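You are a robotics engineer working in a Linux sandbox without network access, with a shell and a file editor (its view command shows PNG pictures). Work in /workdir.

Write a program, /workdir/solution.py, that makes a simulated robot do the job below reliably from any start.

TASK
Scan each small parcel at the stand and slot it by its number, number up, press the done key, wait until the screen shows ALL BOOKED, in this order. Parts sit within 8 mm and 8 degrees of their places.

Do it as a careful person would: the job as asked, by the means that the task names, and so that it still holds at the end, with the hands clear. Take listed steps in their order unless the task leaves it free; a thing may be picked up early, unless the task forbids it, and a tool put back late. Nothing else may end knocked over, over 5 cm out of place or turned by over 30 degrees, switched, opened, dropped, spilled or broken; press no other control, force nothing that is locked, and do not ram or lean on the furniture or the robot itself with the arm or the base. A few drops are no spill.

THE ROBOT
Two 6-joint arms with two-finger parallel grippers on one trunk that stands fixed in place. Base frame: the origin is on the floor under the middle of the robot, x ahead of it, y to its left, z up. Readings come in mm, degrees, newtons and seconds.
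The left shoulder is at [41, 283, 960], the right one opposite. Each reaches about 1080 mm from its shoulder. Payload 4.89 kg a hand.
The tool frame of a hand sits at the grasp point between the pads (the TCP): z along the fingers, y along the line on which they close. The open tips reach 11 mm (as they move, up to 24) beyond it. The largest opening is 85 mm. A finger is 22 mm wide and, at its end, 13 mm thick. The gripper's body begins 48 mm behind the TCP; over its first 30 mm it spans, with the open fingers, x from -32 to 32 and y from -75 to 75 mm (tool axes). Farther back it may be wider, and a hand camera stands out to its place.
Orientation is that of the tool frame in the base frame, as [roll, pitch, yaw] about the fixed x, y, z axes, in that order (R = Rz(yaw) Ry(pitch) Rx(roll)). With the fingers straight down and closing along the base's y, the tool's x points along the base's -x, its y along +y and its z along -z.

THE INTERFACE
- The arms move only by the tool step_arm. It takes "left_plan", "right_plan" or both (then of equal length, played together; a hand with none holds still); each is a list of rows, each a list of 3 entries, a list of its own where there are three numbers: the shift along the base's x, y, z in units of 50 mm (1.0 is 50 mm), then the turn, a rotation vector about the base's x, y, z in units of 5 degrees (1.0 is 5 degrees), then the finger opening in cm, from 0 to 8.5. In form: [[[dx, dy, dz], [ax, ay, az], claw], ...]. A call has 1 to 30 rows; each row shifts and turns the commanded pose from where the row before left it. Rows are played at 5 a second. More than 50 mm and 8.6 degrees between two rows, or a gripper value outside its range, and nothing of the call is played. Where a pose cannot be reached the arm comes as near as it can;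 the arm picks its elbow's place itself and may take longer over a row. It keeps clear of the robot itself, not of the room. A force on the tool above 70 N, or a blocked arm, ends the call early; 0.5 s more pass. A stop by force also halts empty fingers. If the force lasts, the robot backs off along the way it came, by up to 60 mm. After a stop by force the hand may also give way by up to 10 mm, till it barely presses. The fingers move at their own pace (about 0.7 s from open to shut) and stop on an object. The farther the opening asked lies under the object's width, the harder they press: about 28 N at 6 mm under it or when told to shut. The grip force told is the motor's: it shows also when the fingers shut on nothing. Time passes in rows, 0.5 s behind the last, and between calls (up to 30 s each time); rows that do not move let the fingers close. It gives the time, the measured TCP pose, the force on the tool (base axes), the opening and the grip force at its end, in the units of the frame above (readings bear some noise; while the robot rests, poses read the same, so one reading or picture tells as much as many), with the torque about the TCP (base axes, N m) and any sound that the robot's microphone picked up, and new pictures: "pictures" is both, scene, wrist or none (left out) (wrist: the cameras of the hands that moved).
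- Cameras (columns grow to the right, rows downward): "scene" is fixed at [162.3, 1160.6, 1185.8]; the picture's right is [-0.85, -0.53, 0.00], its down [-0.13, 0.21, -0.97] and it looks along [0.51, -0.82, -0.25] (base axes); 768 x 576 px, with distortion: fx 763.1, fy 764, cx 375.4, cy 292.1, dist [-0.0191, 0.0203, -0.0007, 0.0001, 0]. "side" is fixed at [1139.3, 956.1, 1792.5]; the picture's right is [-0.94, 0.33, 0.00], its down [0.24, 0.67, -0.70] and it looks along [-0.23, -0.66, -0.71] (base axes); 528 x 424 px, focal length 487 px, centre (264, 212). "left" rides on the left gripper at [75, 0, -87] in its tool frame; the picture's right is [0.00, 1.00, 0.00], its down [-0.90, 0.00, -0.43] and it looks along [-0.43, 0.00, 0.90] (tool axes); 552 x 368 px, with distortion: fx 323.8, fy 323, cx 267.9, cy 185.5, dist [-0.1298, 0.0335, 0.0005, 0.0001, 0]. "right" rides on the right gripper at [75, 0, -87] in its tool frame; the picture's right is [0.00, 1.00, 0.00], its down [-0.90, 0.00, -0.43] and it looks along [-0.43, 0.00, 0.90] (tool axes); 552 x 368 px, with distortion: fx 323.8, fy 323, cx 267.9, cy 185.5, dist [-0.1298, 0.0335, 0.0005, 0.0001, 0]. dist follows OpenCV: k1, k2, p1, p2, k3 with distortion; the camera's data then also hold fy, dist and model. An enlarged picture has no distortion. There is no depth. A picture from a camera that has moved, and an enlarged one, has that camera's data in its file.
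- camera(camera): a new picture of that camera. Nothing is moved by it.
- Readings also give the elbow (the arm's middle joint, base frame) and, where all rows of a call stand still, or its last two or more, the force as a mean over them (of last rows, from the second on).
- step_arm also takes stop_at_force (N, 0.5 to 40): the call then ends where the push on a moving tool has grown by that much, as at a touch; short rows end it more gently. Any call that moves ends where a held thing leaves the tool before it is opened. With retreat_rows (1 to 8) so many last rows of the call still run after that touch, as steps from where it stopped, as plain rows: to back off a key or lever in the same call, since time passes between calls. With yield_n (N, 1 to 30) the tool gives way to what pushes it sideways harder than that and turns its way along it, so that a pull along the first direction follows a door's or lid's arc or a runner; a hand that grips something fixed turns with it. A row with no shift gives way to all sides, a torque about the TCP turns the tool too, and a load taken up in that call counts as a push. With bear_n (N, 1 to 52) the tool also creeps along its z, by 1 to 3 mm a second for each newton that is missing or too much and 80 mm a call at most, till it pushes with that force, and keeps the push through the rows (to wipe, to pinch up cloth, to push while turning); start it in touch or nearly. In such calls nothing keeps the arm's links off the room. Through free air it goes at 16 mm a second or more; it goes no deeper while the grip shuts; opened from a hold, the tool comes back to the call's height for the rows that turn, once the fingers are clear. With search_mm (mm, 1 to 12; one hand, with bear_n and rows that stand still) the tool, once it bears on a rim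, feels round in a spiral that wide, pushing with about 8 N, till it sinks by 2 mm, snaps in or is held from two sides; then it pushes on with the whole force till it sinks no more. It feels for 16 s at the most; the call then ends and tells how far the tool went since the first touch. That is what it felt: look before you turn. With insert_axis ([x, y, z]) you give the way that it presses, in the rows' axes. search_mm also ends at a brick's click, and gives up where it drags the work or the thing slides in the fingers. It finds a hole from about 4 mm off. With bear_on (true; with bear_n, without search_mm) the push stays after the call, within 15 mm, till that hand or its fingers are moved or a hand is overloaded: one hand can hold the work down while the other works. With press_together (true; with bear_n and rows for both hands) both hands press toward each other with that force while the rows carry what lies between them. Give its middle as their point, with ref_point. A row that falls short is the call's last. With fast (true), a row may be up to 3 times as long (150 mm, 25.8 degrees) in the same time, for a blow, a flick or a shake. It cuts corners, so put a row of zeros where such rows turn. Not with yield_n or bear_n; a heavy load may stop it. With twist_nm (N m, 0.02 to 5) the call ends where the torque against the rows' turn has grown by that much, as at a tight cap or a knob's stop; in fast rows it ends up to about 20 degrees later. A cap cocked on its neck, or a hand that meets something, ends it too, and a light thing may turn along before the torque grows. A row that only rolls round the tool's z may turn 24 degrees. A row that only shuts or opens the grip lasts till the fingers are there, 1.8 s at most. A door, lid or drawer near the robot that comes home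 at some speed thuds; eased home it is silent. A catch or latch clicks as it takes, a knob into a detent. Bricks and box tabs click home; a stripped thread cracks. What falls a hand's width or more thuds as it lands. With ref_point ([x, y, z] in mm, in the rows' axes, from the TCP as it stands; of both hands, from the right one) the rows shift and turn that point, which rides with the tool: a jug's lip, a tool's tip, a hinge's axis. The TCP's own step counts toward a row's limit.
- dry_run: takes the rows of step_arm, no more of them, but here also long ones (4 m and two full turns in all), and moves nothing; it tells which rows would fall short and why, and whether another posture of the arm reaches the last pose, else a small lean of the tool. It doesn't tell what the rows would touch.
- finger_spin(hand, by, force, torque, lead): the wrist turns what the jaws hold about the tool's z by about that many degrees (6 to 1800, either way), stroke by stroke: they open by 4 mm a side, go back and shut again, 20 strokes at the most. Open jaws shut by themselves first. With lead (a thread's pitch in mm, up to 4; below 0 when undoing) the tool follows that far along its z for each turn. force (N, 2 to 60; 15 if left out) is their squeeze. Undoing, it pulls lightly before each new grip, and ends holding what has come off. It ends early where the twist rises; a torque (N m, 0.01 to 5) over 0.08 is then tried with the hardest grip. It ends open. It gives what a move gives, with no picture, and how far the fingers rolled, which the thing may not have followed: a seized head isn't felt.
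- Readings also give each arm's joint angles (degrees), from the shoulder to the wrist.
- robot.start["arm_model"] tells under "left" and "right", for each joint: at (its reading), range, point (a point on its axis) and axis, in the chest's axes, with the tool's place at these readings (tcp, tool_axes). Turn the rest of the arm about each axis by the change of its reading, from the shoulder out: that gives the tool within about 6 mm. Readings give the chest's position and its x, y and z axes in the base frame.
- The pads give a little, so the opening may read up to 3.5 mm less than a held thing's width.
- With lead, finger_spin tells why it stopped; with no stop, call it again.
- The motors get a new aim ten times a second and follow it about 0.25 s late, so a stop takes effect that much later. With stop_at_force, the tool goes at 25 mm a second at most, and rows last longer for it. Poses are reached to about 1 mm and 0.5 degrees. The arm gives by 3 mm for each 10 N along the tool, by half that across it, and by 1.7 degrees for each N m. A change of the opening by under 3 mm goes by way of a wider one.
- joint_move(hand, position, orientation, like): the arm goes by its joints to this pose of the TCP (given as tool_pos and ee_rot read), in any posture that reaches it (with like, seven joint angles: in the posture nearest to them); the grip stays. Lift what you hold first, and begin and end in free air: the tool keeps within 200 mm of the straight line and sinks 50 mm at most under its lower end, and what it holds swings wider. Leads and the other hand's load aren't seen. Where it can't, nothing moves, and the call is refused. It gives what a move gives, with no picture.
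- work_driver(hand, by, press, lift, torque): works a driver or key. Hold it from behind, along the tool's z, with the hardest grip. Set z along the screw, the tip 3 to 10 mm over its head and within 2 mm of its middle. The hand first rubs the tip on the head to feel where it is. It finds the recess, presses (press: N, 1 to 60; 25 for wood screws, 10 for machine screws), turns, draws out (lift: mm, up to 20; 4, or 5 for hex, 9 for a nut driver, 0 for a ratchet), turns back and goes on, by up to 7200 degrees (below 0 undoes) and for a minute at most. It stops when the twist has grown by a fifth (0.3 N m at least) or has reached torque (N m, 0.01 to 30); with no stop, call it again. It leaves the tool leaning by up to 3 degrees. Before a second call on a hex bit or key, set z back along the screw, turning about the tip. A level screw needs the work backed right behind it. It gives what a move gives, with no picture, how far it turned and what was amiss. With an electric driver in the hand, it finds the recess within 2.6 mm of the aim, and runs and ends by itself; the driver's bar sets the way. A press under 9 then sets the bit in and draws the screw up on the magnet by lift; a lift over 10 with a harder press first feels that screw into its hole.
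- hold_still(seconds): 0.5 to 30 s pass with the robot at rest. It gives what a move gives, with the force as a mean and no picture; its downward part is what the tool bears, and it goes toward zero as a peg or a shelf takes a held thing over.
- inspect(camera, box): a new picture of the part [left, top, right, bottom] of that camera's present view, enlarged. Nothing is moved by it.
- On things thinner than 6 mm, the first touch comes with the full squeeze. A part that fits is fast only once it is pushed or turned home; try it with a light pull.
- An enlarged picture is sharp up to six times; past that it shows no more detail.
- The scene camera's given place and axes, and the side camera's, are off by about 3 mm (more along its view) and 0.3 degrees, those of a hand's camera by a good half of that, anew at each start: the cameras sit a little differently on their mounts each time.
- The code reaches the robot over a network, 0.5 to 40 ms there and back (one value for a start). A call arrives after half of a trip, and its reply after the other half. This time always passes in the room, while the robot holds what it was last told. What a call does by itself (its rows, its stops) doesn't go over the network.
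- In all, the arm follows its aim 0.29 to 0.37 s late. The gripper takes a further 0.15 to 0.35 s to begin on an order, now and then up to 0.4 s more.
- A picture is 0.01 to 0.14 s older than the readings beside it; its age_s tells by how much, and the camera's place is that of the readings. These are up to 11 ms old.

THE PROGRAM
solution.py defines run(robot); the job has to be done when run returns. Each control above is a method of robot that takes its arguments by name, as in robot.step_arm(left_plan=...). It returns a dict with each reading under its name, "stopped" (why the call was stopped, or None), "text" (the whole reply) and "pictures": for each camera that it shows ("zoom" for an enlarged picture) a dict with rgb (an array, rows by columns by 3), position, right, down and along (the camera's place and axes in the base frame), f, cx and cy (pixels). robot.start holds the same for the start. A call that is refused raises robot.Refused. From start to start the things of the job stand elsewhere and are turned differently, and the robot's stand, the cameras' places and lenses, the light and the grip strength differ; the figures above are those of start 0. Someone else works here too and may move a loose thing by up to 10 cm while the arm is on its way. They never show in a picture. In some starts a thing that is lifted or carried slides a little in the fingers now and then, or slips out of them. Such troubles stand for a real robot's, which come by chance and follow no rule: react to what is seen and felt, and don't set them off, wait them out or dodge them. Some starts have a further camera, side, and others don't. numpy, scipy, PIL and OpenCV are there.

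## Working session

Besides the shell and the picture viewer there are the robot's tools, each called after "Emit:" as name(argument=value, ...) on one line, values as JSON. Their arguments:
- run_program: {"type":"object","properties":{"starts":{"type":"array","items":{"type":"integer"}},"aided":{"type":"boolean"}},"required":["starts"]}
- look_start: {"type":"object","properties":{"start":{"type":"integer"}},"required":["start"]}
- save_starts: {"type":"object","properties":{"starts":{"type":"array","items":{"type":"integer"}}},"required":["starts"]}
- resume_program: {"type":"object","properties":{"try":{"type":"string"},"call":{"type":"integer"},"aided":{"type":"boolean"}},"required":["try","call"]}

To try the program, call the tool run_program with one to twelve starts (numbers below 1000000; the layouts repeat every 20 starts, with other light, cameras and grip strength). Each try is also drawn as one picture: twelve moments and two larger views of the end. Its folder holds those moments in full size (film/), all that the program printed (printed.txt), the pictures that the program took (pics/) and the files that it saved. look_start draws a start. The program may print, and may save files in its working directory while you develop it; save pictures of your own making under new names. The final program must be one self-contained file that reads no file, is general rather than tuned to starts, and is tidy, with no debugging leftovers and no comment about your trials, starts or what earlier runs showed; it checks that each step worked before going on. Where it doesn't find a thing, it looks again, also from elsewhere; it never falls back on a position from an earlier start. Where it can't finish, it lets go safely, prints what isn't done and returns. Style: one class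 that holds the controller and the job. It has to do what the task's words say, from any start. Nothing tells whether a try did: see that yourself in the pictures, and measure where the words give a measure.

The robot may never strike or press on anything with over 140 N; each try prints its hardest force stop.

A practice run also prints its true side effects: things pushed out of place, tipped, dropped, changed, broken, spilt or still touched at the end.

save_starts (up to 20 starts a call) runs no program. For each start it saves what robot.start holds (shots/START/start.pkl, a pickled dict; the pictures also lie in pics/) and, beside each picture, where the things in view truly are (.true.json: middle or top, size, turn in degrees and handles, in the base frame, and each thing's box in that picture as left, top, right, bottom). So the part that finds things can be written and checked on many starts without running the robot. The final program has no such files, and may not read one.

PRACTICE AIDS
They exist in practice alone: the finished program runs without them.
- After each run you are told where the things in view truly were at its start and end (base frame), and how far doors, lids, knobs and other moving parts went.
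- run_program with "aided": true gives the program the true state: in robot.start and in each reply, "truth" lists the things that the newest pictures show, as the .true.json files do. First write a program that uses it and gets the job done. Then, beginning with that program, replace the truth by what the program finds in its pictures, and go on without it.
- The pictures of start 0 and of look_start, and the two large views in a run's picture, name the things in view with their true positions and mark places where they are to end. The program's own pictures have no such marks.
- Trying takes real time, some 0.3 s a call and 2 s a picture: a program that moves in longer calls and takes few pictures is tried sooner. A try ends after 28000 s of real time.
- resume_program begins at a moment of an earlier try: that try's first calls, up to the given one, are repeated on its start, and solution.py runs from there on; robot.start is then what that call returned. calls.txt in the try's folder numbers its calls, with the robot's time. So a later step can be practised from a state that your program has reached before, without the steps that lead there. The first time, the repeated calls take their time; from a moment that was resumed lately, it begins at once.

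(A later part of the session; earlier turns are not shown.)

View /tmp/m_scene0.png

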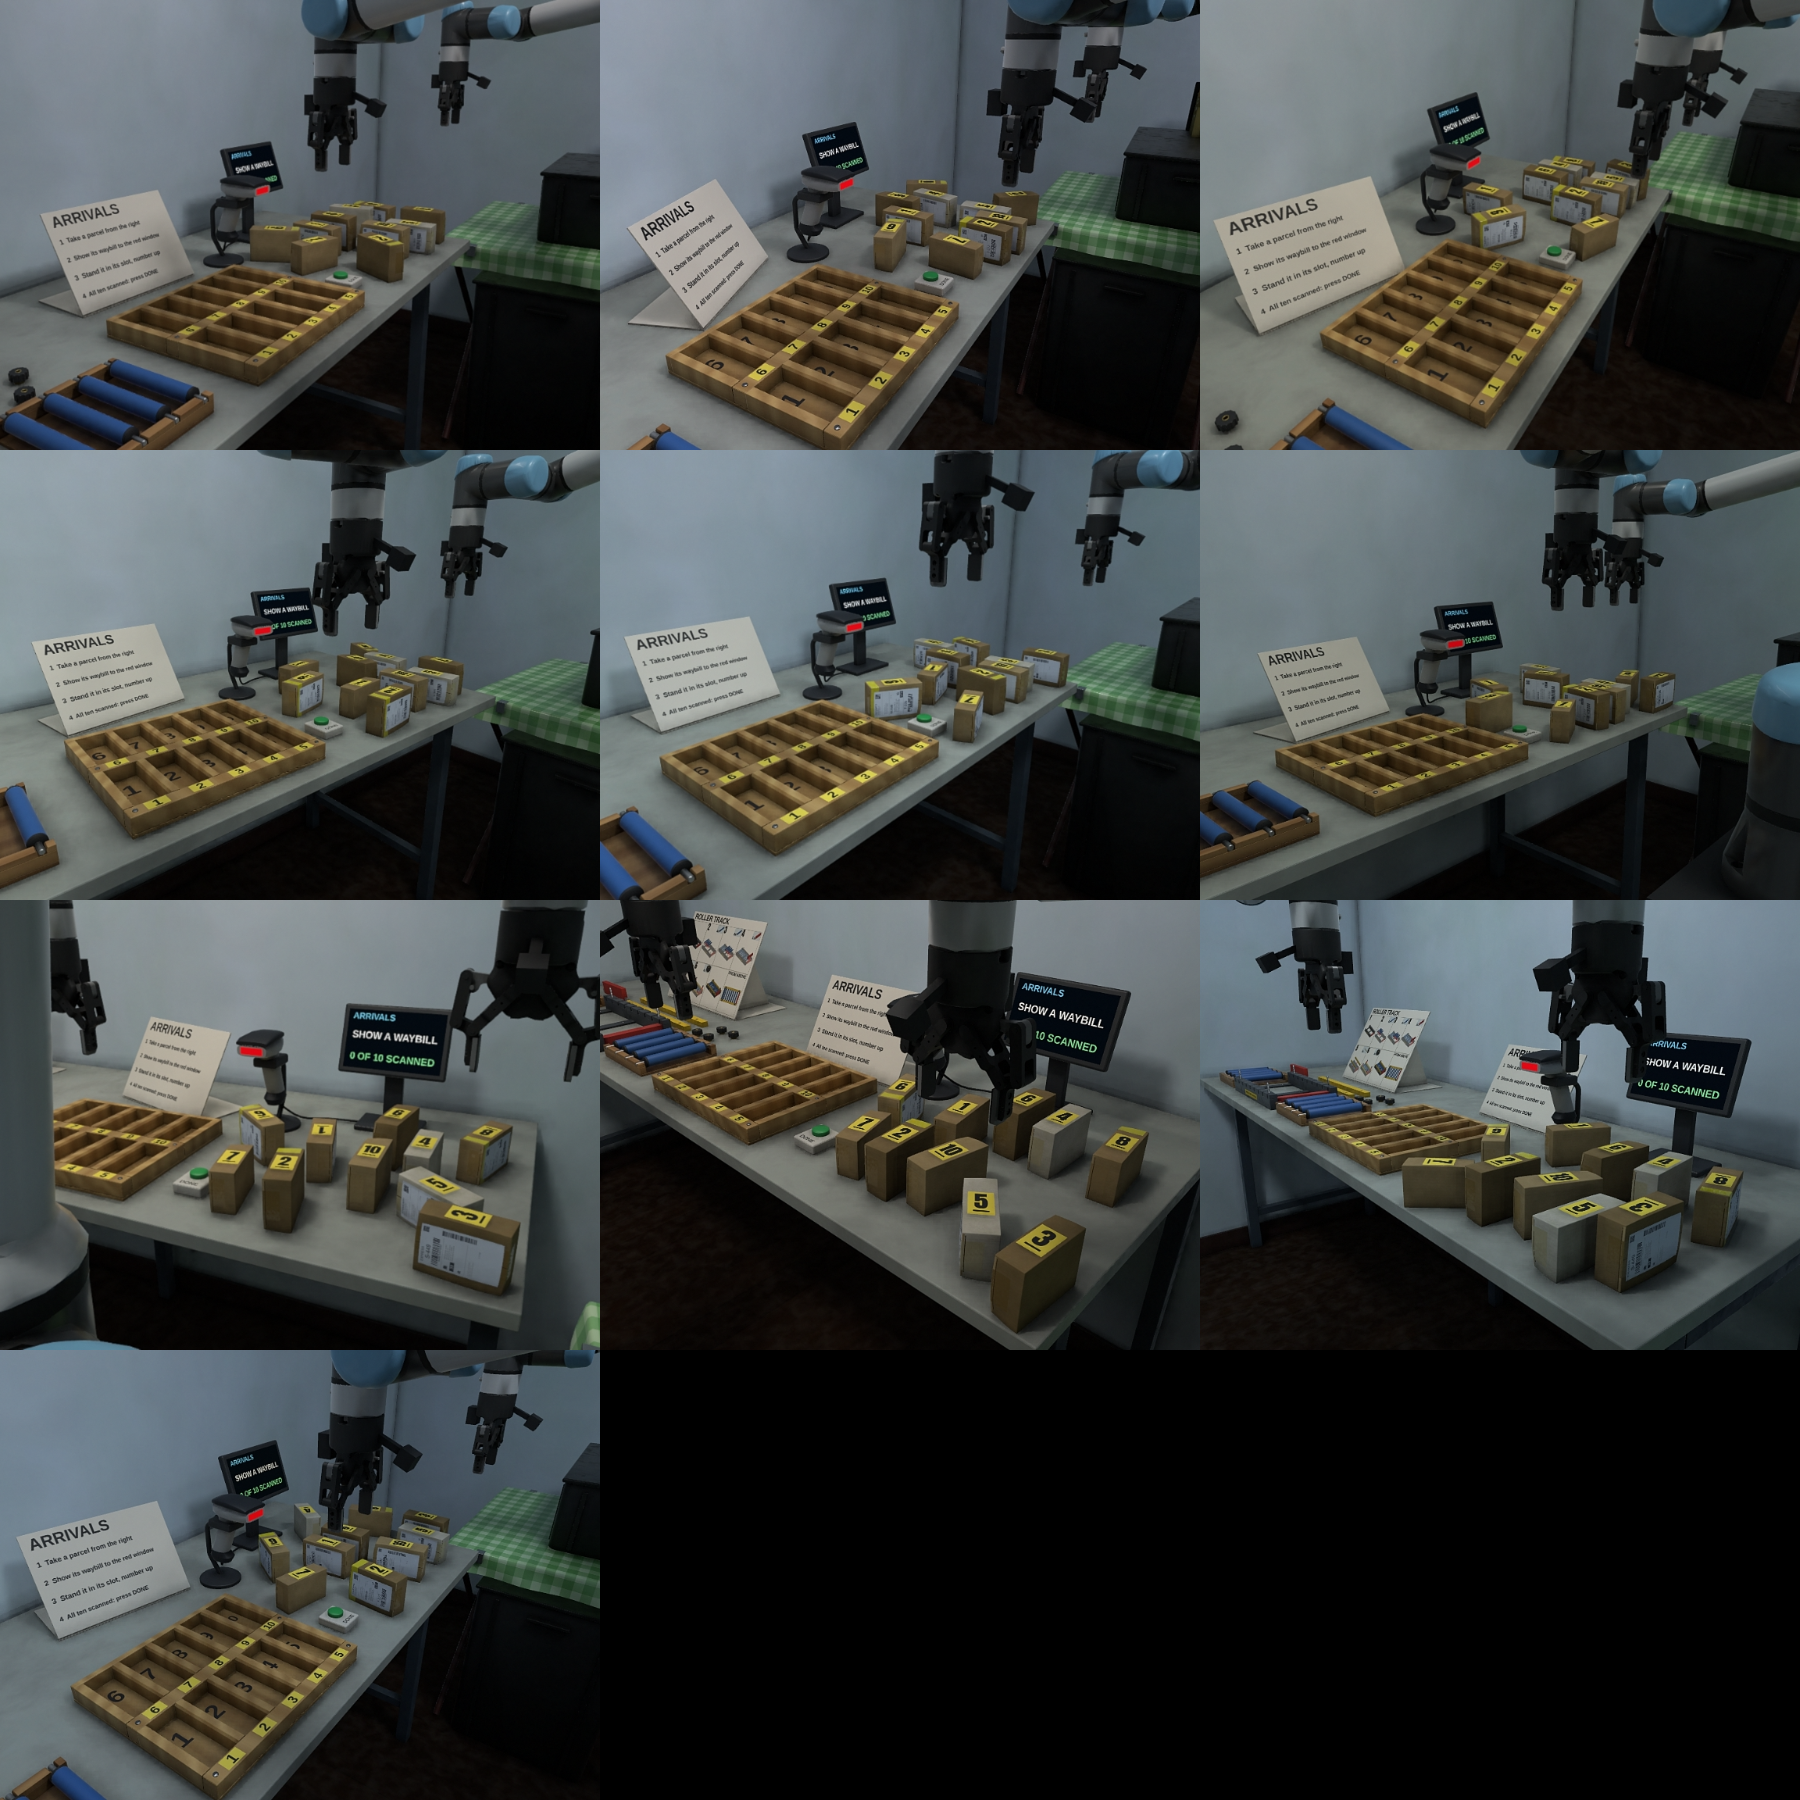

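View /tmp/m_scene1.png

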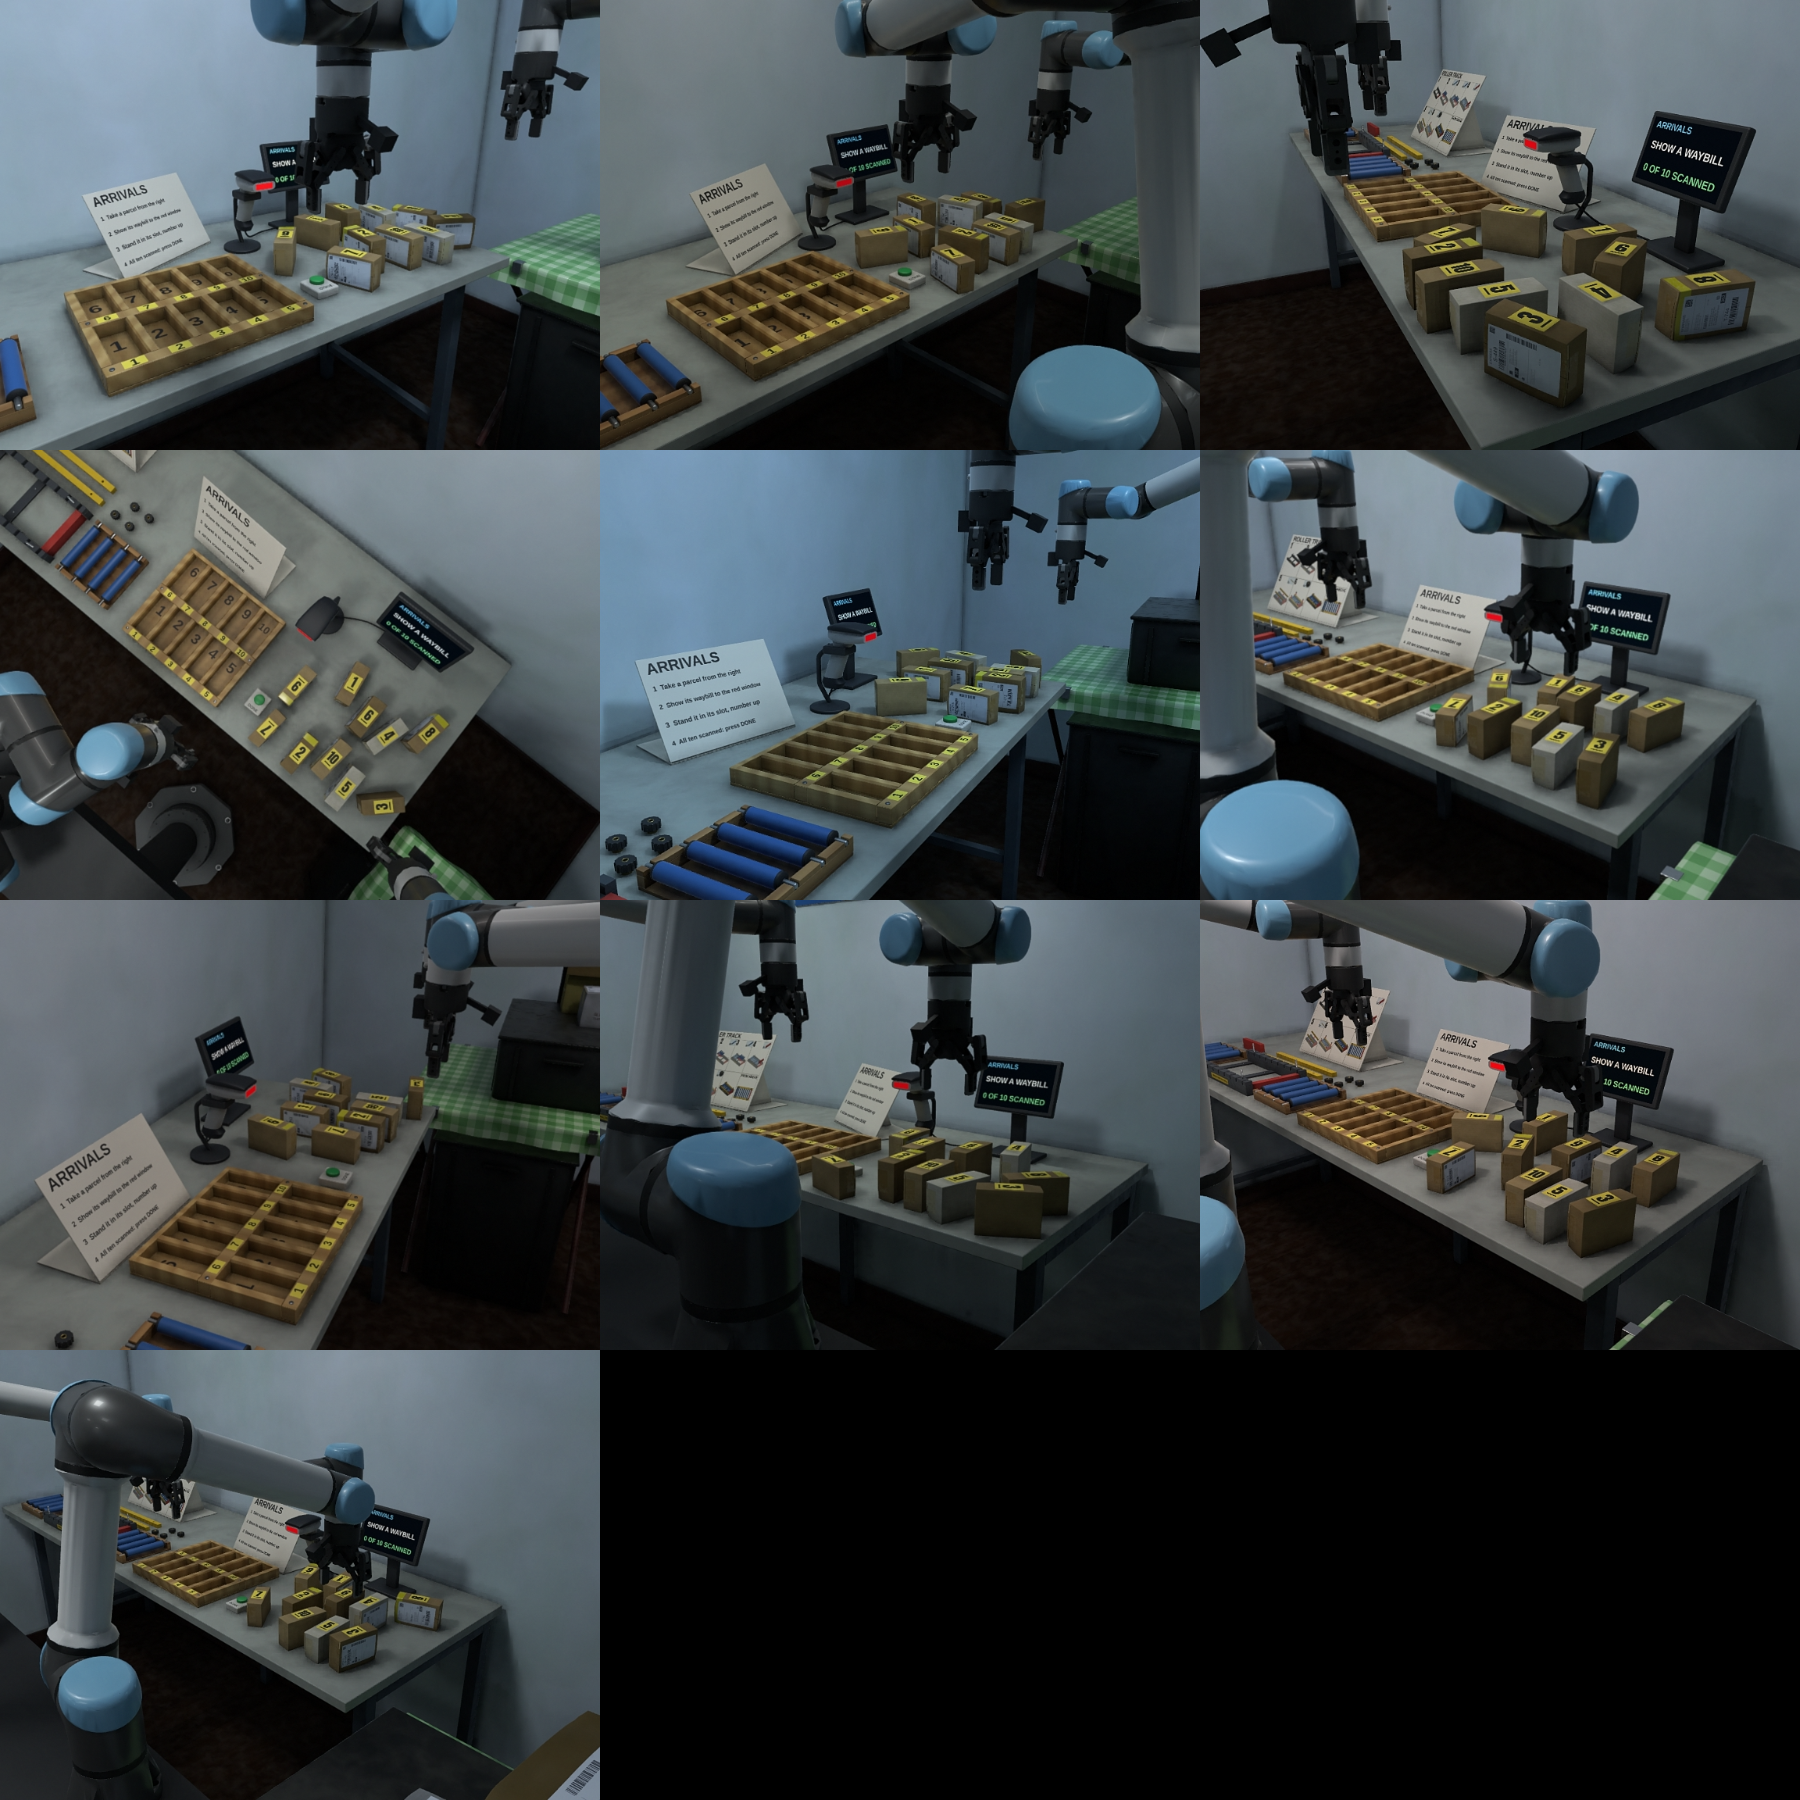

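```bash
cd /workdir; python3 -c "
import json,pickle
for i in range(20):
    d=pickle.load(open(f'shots/{i}/start.pkl','rb'))
    T={}
    for c in ('scene','side','left','right'):
        for t in json.load(open(f'shots/{i}/pics/000_{c}.true.json'))['things']:
            T[(t['name'],tuple(t.get('size',[])))]=t
    print(i,d['left_tool_pos'],d['left_ee_rot'],d['right_tool_pos'],d['right_ee_rot'],d['chest position'],list(d['pictures']), [d['pictures'][c]['rgb'].shape[:2] for c in d['pictures']], d['pictures']['left']['f'])
    print('   ',' '.join(f\"{t['name'][:3]}({t['centre'][0]:.0f},{t['centre'][1]:.0f},{t['centre'][2]:.0f};{t.get('yaw',0):.0f})\" for t in T.values()))
print([k for k in T])
"
```

```text
0 [672.3, 198.3, 1031.5] [180.0, 0.0, 180.0] [654.0, -430.6, 1066.9] [180.0, 0.0, -180.0] [0.0, 0.0, 960.0] ['scene', 'right', 'left', 'side'] [(576, 768), (368, 552), (368, 552), (424, 528)] 323.8
    sma(827,-8,776;71) sma(681,-53,783;-27) sma(733,-199,780;174) sma(694,-275,777;-179) sma(700,-387,784;-1) sma(945,-20,781;24) sma(887,-126,778;174) sma(878,-195,785;180) sma(893,-334,782;9) sma(859,-415,779;173) don(723,60,764;0) arr(1125,-170,870;-90)
1 [541.5, 144.8, 1027.3] [180.0, 0.0, 180.0] [514.5, -359.8, 1053.5] [-180.0, 0.0, 180.0] [-0.1, 0.1, 959.9] ['scene', 'right', 'left', 'side'] [(576, 768), (368, 552), (368, 552), (424, 528)] 323.8
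    sma(710,-38,776;-7) sma(678,-131,783;173) sma(667,-207,780;180) sma(731,-281,777;-180) sma(682,-383,784;42) sma(858,-8,781;104) sma(882,-137,778;179) sma(947,-202,785;-3) sma(878,-285,782;171) sma(957,-397,779;26) don(723,60,764;0) arr(1125,-170,870;-90)
2 [538.7, 155.5, 1033.9] [180.0, 0.0, -180.0] [544.2, -298.3, 1001.3] [-180.0, 0.0, -180.0] [-0.1, -0.1, 960.0] ['scene', 'right', 'left', 'side'] [(576, 768), (368, 552), (368, 552), (424, 528)] 323.8
    sma(664,-25,776;68) sma(750,-129,783;174) sma(715,-228,780;179) sma(706,-291,777;-180) sma(693,-368,784;162) sma(865,56,781;-123) sma(960,-52,778;179) sma(873,-213,785;178) sma(863,-289,782;179) sma(849,-352,779;-176) don(723,60,764;0) arr(1125,-170,870;-90)
3 [546.4, 125.3, 1007.3] [-180.0, 0.0, 180.0] [652.7, -384.3, 1018.0] [-179.9, 0.0, -180.0] [-0.0, -0.1, 960.0] ['scene', 'right', 'left', 'side'] [(576, 768), (368, 552), (368, 552), (424, 528)] 323.8
    sma(750,-146,776;98) sma(641,-117,783;-83) sma(715,-264,780;178) sma(685,-349,777;-173) sma(712,-435,784;-1) sma(846,-51,781;-75) sma(965,-142,778;100) sma(870,-269,785;-7) sma(849,-367,782;-177) sma(990,-443,779;-24) don(723,10,764;0) arr(1125,-220,870;-90)
4 [543.0, 138.9, 1085.4] [-180.0, 0.0, -180.0] [564.2, -515.2, 1026.8] [180.0, 0.0, 180.0] [0.2, 0.1, 960.0] ['scene', 'right', 'left', 'side'] [(576, 768), (368, 552), (368, 552), (424, 528)] 323.8
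    sma(645,-90,776;-68) sma(701,-231,783;-12) sma(698,-328,780;178) sma(716,-399,777;-176) sma(662,-503,784;179) sma(815,-48,781;-121) sma(823,-210,778;-71) sma(855,-316,785;180) sma(960,-401,782;179) sma(899,-507,779;164) don(723,-40,764;0) arr(1125,-270,870;-90)
5 [525.2, 195.9, 1055.8] [180.0, 0.0, 180.0] [699.1, -257.8, 1024.7] [-180.0, 0.0, 180.0] [0.0, -0.2, 960.0] ['scene', 'right', 'left', 'side'] [(576, 768), (368, 552), (368, 552), (424, 528)] 323.8
    sma(672,21,776;119) sma(688,-85,783;170) sma(694,-156,780;180) sma(724,-225,777;-180) sma(637,-340,784;-88) sma(814,111,781;96) sma(935,-12,778;163) sma(865,-157,785;-167) sma(952,-239,782;-180) sma(731,-344,779;111) don(723,110,764;0) arr(1125,-120,870;-90)
6 [619.0, 113.4, 994.6] [180.0, 0.0, -180.0] [598.4, -523.6, 1032.4] [180.0, 0.0, 179.9] [-0.1, 0.1, 959.8] ['scene', 'right', 'left', 'side'] [(576, 768), (368, 552), (368, 552), (424, 528)] 323.8
    sma(710,-113,776;-168) sma(695,-212,783;-167) sma(804,-316,780;-178) sma(736,-436,777;-125) sma(634,-488,784;-99) sma(886,-78,781;-131) sma(871,-207,778;16) sma(968,-318,785;172) sma(863,-389,782;179) sma(969,-479,779;-19) don(723,-40,764;0) arr(1125,-270,870;-90)
7 [535.7, 164.6, 1006.1] [-180.0, 0.0, -180.0] [592.0, -339.8, 994.2] [-180.0, 0.0, -180.0] [-0.0, 0.0, 960.0] ['scene', 'right', 'left', 'side'] [(576, 768), (368, 552), (368, 552), (424, 528)] 323.8
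    sma(730,-46,776;-164) sma(726,-131,783;-176) sma(745,-211,780;169) sma(676,-319,777;-144) sma(647,-423,784;175) sma(874,1,781;18) sma(885,-129,778;-171) sma(963,-206,785;178) sma(954,-280,782;179) sma(950,-383,779;-175) don(723,60,764;0) arr(1125,-170,870;-90)
8 [548.2, 117.1, 1023.4] [-180.0, 0.0, -180.0] [669.5, -386.9, 998.1] [-179.9, 0.0, -180.0] [-0.1, 0.0, 960.1] ['scene', 'right', 'left', 'side'] [(576, 768), (368, 552), (368, 552), (424, 528)] 323.8
    sma(643,-87,776;138) sma(699,-181,783;179) sma(725,-274,780;158) sma(678,-360,777;178) sma(717,-425,784;-1) sma(808,-29,781;-135) sma(978,-81,778;155) sma(880,-253,785;177) sma(895,-336,782;-172) sma(905,-424,779;19) don(723,10,764;0) arr(1125,-220,870;-90)
9 [638.5, 274.4, 1029.4] [180.0, 0.0, 180.0] [581.7, -234.4, 1006.8] [180.0, 0.0, 180.0] [0.1, 0.1, 959.9] ['scene', 'right', 'left', 'side'] [(576, 768), (368, 552), (368, 552), (424, 528)] 323.8
    sma(826,134,776;78) sma(686,50,783;171) sma(709,-115,780;-172) sma(703,-238,777;175) sma(725,-306,784;178) sma(961,58,781;144) sma(860,-31,778;180) sma(856,-101,785;-177) sma(1016,-167,782;-38) sma(883,-298,779;20) don(723,160,764;0) arr(1125,-70,870;-90)
10 [536.3, 272.1, 992.8] [180.0, 0.0, 180.0] [520.9, -206.9, 1066.3] [180.0, 0.0, 179.9] [0.1, 0.2, 959.7] ['scene', 'right', 'left', 'side'] [(576, 768), (368, 552), (368, 552), (424, 528)] 323.8
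    sma(705,74,776;-159) sma(762,-12,783;171) sma(736,-103,780;-178) sma(712,-187,777;-180) sma(721,-293,784;-119) sma(870,139,781;140) sma(941,-13,778;15) sma(953,-116,785;-8) sma(903,-201,782;173) sma(852,-301,779;-163) don(723,160,764;0) arr(1125,-70,870;-90)
11 [554.6, 79.9, 1050.0] [180.0, 0.0, 180.0] [612.5, -415.7, 994.2] [-180.0, 0.0, 180.0] [0.0, 0.1, 959.7] ['scene', 'right', 'left', 'side'] [(576, 768), (368, 552), (368, 552), (424, 528)] 323.8
    sma(645,-109,776;165) sma(688,-202,783;7) sma(670,-300,780;177) sma(685,-376,777;179) sma(716,-497,784;82) sma(839,-78,781;67) sma(841,-191,778;170) sma(940,-304,785;173) sma(860,-397,782;-168) sma(849,-477,779;-5) don(723,-40,764;0) arr(1125,-270,870;-90)
12 [643.7, 62.7, 1006.9] [180.0, 0.0, 180.0] [484.9, -425.7, 1025.5] [-180.0, 0.0, 180.0] [-0.1, -0.1, 960.0] ['scene', 'right', 'left', 'side'] [(576, 768), (368, 552), (368, 552), (424, 528)] 323.8
    sma(705,-140,776;-156) sma(666,-237,783;-178) sma(664,-311,780;-180) sma(691,-384,777;175) sma(683,-494,784;-64) sma(857,-106,781;130) sma(948,-256,778;177) sma(904,-369,785;-147) sma(798,-461,782;94) sma(962,-486,779;-10) don(723,-40,764;0) arr(1125,-270,870;-90)
13 [548.1, 116.9, 1072.1] [-180.0, 0.0, 180.0] [652.0, -400.5, 1043.8] [-180.0, 0.0, 180.0] [0.0, 0.1, 960.0] ['scene', 'right', 'left', 'side'] [(576, 768), (368, 552), (368, 552), (424, 528)] 323.8
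    sma(677,-12,776;-4) sma(682,-125,783;178) sma(725,-203,780;174) sma(687,-282,777;180) sma(715,-388,784;-46) sma(822,-2,781;-3) sma(926,-119,778;-171) sma(877,-206,785;179) sma(870,-283,782;165) sma(949,-368,779;170) don(723,60,764;0) arr(1125,-170,870;-90)
14 [591.2, 169.5, 1087.4] [-180.0, 0.0, -180.0] [587.0, -445.8, 989.6] [-180.0, 0.0, 180.0] [-0.1, 0.0, 960.0] ['scene', 'right', 'left', 'side'] [(576, 768), (368, 552), (368, 552), (424, 528)] 323.8
    sma(706,-81,776;171) sma(675,-181,783;-179) sma(700,-254,780;-175) sma(683,-325,777;-178) sma(688,-444,784;-48) sma(875,-41,781;39) sma(876,-186,778;179) sma(836,-253,785;-178) sma(842,-374,782;162) sma(995,-382,779;49) don(723,10,764;0) arr(1125,-220,870;-90)
15 [612.8, 206.2, 1007.8] [180.0, 0.0, -180.0] [577.1, -320.5, 995.4] [-180.0, 0.0, -180.0] [0.0, 0.1, 960.0] ['scene', 'right', 'left', 'side'] [(576, 768), (368, 552), (368, 552), (424, 528)] 323.8
    sma(685,-30,776;22) sma(696,-129,783;178) sma(729,-204,780;-172) sma(688,-283,777;-172) sma(677,-372,784;-167) sma(841,-25,781;33) sma(907,-134,778;-168) sma(870,-214,785;-178) sma(894,-290,782;-179) sma(921,-368,779;167) don(723,60,764;0) arr(1125,-170,870;-90)
16 [556.0, 71.1, 1076.1] [180.0, 0.0, -180.0] [662.1, -435.1, 1017.0] [-180.0, 0.0, -180.0] [-0.2, 0.1, 960.1] ['scene', 'right', 'left', 'side'] [(576, 768), (368, 552), (368, 552), (424, 528)] 323.8
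    sma(806,-105,776;-3) sma(768,-180,783;178) sma(757,-259,780;172) sma(765,-341,777;-176) sma(687,-451,784;-79) sma(963,-71,781;-11) sma(926,-197,778;179) sma(894,-265,785;177) sma(966,-343,782;174) sma(943,-451,779;159) don(773,10,764;0) arr(1175,-220,870;-90)
17 [594.8, 128.2, 1070.9] [180.0, 0.0, -180.0] [620.7, -282.6, 1001.4] [-180.0, 0.0, 179.9] [-0.1, -0.0, 959.8] ['scene', 'right', 'left', 'side'] [(576, 768), (368, 552), (368, 552), (424, 528)] 323.8
    sma(619,4,776;76) sma(700,-122,783;-179) sma(695,-196,780;-179) sma(676,-278,777;165) sma(654,-397,784;120) sma(895,6,781;2) sma(853,-67,778;-178) sma(849,-199,785;-179) sma(918,-275,782;-167) sma(779,-390,779;136) don(723,60,764;0) arr(1125,-170,870;-90)
18 [618.5, 155.9, 1024.9] [-180.0, 0.0, 180.0] [568.4, -454.0, 1005.7] [-180.0, 0.0, 179.9] [-0.1, 0.0, 960.0] ['scene', 'right', 'left', 'side'] [(576, 768), (368, 552), (368, 552), (424, 528)] 323.8
    sma(685,-94,776;9) sma(791,-186,783;-152) sma(710,-301,780;-177) sma(697,-367,777;180) sma(708,-457,784;165) sma(856,4,781;126) sma(976,-105,778;-178) sma(873,-278,785;0) sma(903,-352,782;-174) sma(943,-425,779;-176) don(723,10,764;0) arr(1125,-220,870;-90)
19 [567.2, 173.3, 1042.3] [-180.0, 0.0, 180.0] [624.4, -402.9, 993.0] [-180.0, 0.0, -180.0] [-0.2, -0.0, 959.8] ['scene', 'right', 'left', 'side'] [(576, 768), (368, 552), (368, 552), (424, 528)] 323.8
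    sma(715,-25,776;-144) sma(782,-132,783;179) sma(710,-204,780;170) sma(717,-284,777;-177) sma(723,-366,784;-11) sma(920,-19,781;-159) sma(955,-117,778;9) sma(866,-210,785;180) sma(885,-280,782;2) sma(1006,-356,779;-71) don(723,60,764;0) arr(1125,-170,870;-90)
[('small parcel', (114.0, 42.0, 72.0)), ('small parcel', (118.0, 44.0, 86.0)), ('small parcel', (121.0, 45.0, 80.0)), ('small parcel', (125.0, 46.0, 74.0)), ('small parcel', (116.0, 42.0, 88.0)), ('small parcel', (120.0, 44.0, 82.0)), ('small parcel', (124.0, 45.0, 76.0)), ('small parcel', (115.0, 46.0, 90.0)), ('small parcel', (119.0, 42.0, 84.0)), ('small parcel', (122.0, 44.0, 78.0)), ('done key', ()), ('arrivals screen', (222.0, 90.0, 260.0))]
```

View /tmp/m_left0.png

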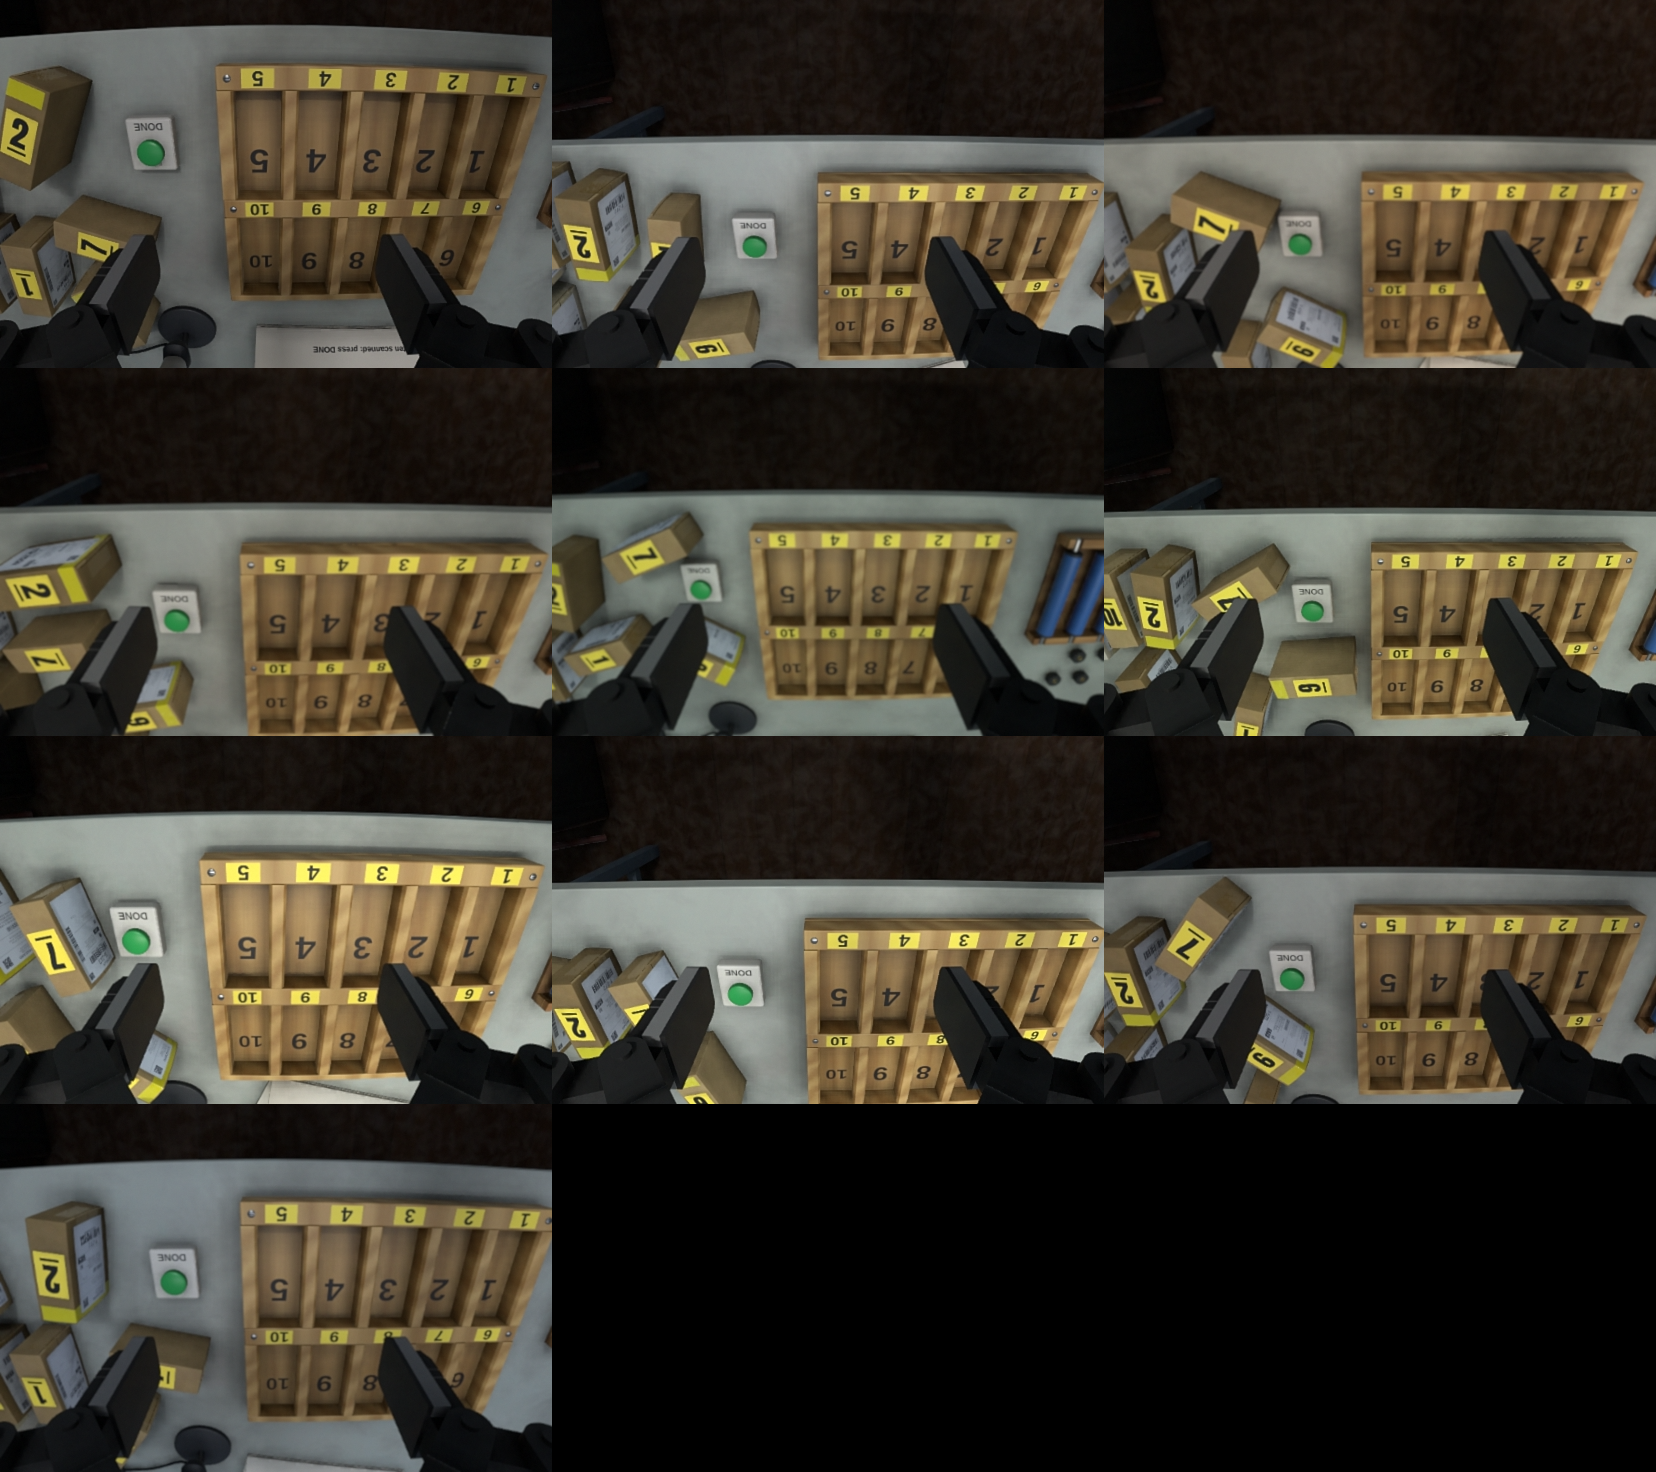

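View /tmp/m_right0.png

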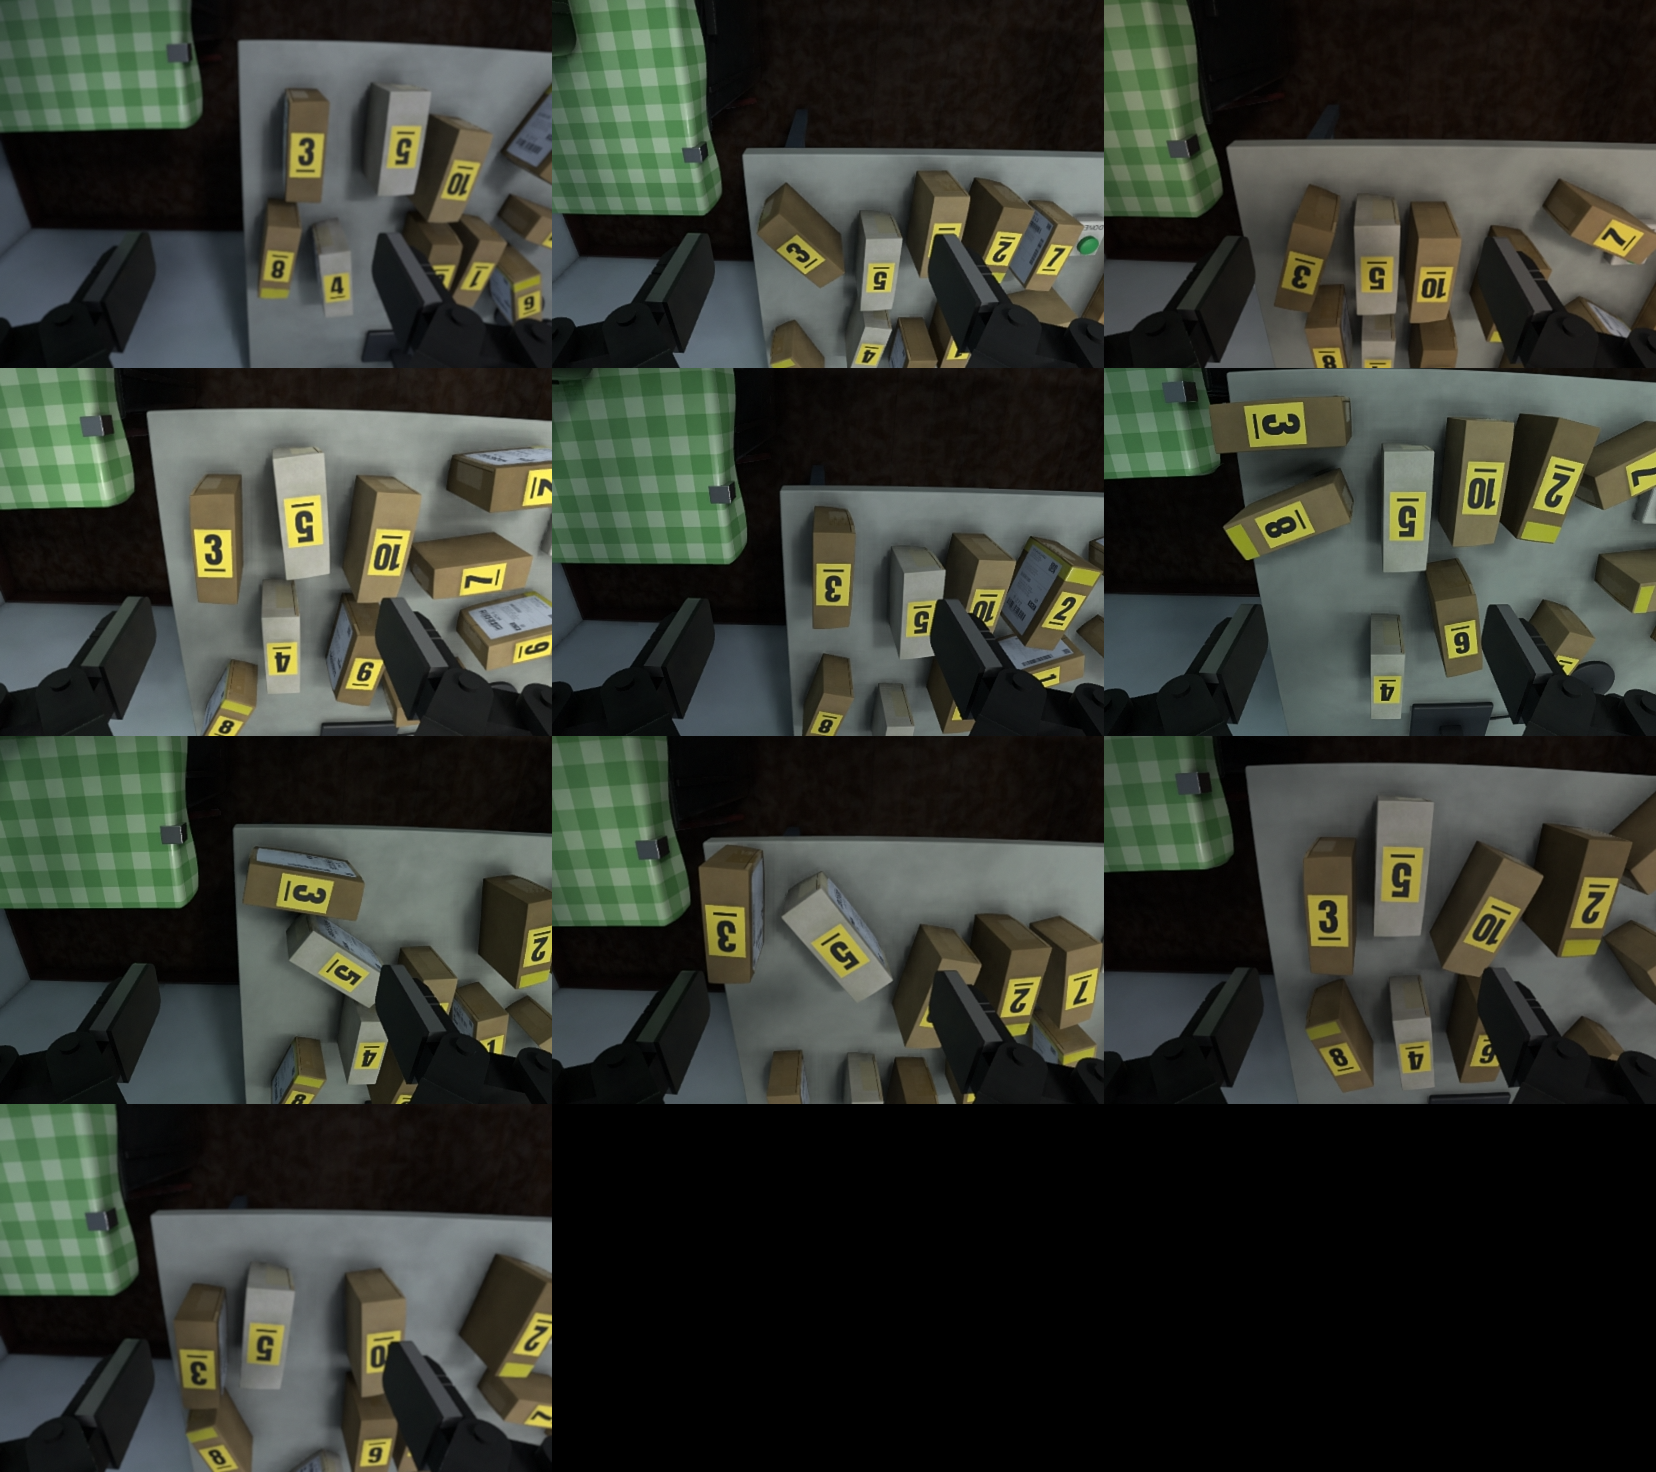

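Emit:
look_start(start=13)

```text
time_s: 0.0
left_tool_pos: [548.1, 116.9, 1072.1]
left_ee_rot: [-180.0, 0.0, 180.0]
left_ft_force: [-1.0, 0.6, -0.7]
left_moment: [0.0, -0.04, -0.02]
left_gripper_width: 85.2
left_grip_force: 0.0
left_joint angles: [18.3, 9.8, 0.0, 89.7, 99.5, 90.0, 18.4]
left_elbow: [124.5, 390.6, 1377.5]
right_tool_pos: [652.0, -400.5, 1043.8]
right_ee_rot: [-180.0, 0.0, 180.0]
right_ft_force: [-0.5, 0.1, -1.1]
right_moment: [-0.02, -0.02, -0.02]
right_gripper_width: 85.2
right_grip_force: 0.1
right_joint angles: [-11.2, 12.9, 0.0, 90.1, 103.0, 90.0, -11.2]
right_elbow: [156.0, -427.8, 1373.9]
chest position: [0.0, 0.1, 960.0]
chest axes: [[1.0, 0.0, 0.0], [0.0, 1.0, 0.0], [0.0, 0.0, 1.0]]
pictures: runs/002_start13/pics/000_scene.png, runs/002_start13/pics/000_right.png, runs/002_start13/pics/000_left.png, runs/002_start13/pics/000_side.png
```

```bash
mkdir -p /workdir/dev; cd /workdir; cat > dev/base.py <<'EOF'
import numpy as np, pickle, time, cv2
from scipy.spatial.transform import Rotation as Rot
def down(yaw=0., pitch=0.):
    # yaw 0: camera on the robot's side, looking toward +x ; pitch>0 raises the view
    return Rot.from_euler('z',yaw,degrees=True).as_matrix() @ Rot.from_euler('y',-pitch,degrees=True).as_matrix() @ np.diag([-1.,1,-1])
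class Dev:
    def __init__(s, robot):
        s.r=robot; s.st=dict(robot.start); s.claw={'left':8.5,'right':8.5}; s.n=0
    def pose(s,h): return np.array(s.st[h+'_tool_pos']), Rot.from_euler('xyz',s.st[h+'_ee_rot'],degrees=True).as_matrix()
    def upd(s,o):
        s.st.update({k:v for k,v in o.items() if k!='pictures'}); return o
    def rows(s,h,p,R,claw,step=45.,ang=8.):
        p0,R0=s.pose(h)
        if R is None: R=R0
        d=np.array(p,float)-p0; rv=np.degrees(Rot.from_matrix(R@R0.T).as_rotvec())
        n=int(max(1,np.ceil(np.linalg.norm(d)/step),np.ceil(np.linalg.norm(rv)/ang)))
        return [[list(d/n/50),list(rv/n/5),claw]]*n
    def move(s,h,p,R=None,claw=None,step=45.,ang=8.,**kw):
        if claw is not None: s.claw[h]=claw
        rows=s.rows(h,p,R,s.claw[h],step,ang)
        for i in range(0,len(rows),30):
            o=s.upd(s.r.step_arm(**{h+'_plan':rows[i:i+30]},**kw))
            if o['stopped']: print('STOP',o['stopped']); break
        return o
    def snap(s,cam,name,box=None):
        o=s.r.inspect(camera=cam,box=box) if box else s.r.camera(camera=cam)
        pic=o['pictures']['zoom' if box else cam]
        pickle.dump(dict(pic=pic,truth=o.get('truth'),st={k:v for k,v in s.st.items() if k not in('pictures','text')}),open(f'snap_{name}.pkl','wb'))
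        cv2.imwrite(f'snap_{name}.png',pic['rgb'][...,::-1])
        return o
EOF
cat dev/base.py > solution.py; cat >> solution.py <<'EOF'
def run(robot):
    d=Dev(robot); t=time.time()
    o=d.move('left',[800,280,1080],down(0)); print(o['text']); print(o.keys())
    o=d.snap('left','tray'); print(o['text']); print(o.keys())
    o=d.snap('left','trayz',[100,0,460,240]); print(o['text'],{k:(v if k!='rgb' else v.shape) for k,v in o['pictures']['zoom'].items()})
    d.move('left',[850,120,1080],down(0,15)); d.snap('left','scan0')
    d.move('left',[850,220,1000],down(-20,35)); d.snap('left','scan1')
    d.move('left',[850,20,1000],down(20,35)); d.snap('left','scan2')
    d.move('left',[800,100,960],down(0,45)); d.snap('left','scan3'); d.snap('left','scan3z',[190,100,370,280])
    d.move('left',[950,100,1080],down(0,0)); d.snap('left','scan4')
    o=d.move('left',[700,300,1080],down(0)); print(o['text'])
    d.move('right',[800,-250,1080],down(0)); d.snap('right','par')
    d.move('right',[700,-387,930],down(0)); d.snap('right','par3')
    d.move('right',[800,-170,1050],down(0,35)); d.snap('right','screen')
    for p in ([900,300,850],[900,400,850],[900,500,850],[900,400,950]):
        print(p,robot.dry_run(right_plan=d.rows('right',p,down(0),8.5,step=200))['text'])
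    o=robot.dry_run(right_plan=d.rows('right',[700,-200,1000],down(0),8.5,step=200)); print(o)
    print(time.time()-t)
EOF
```

```text
(no output)
```

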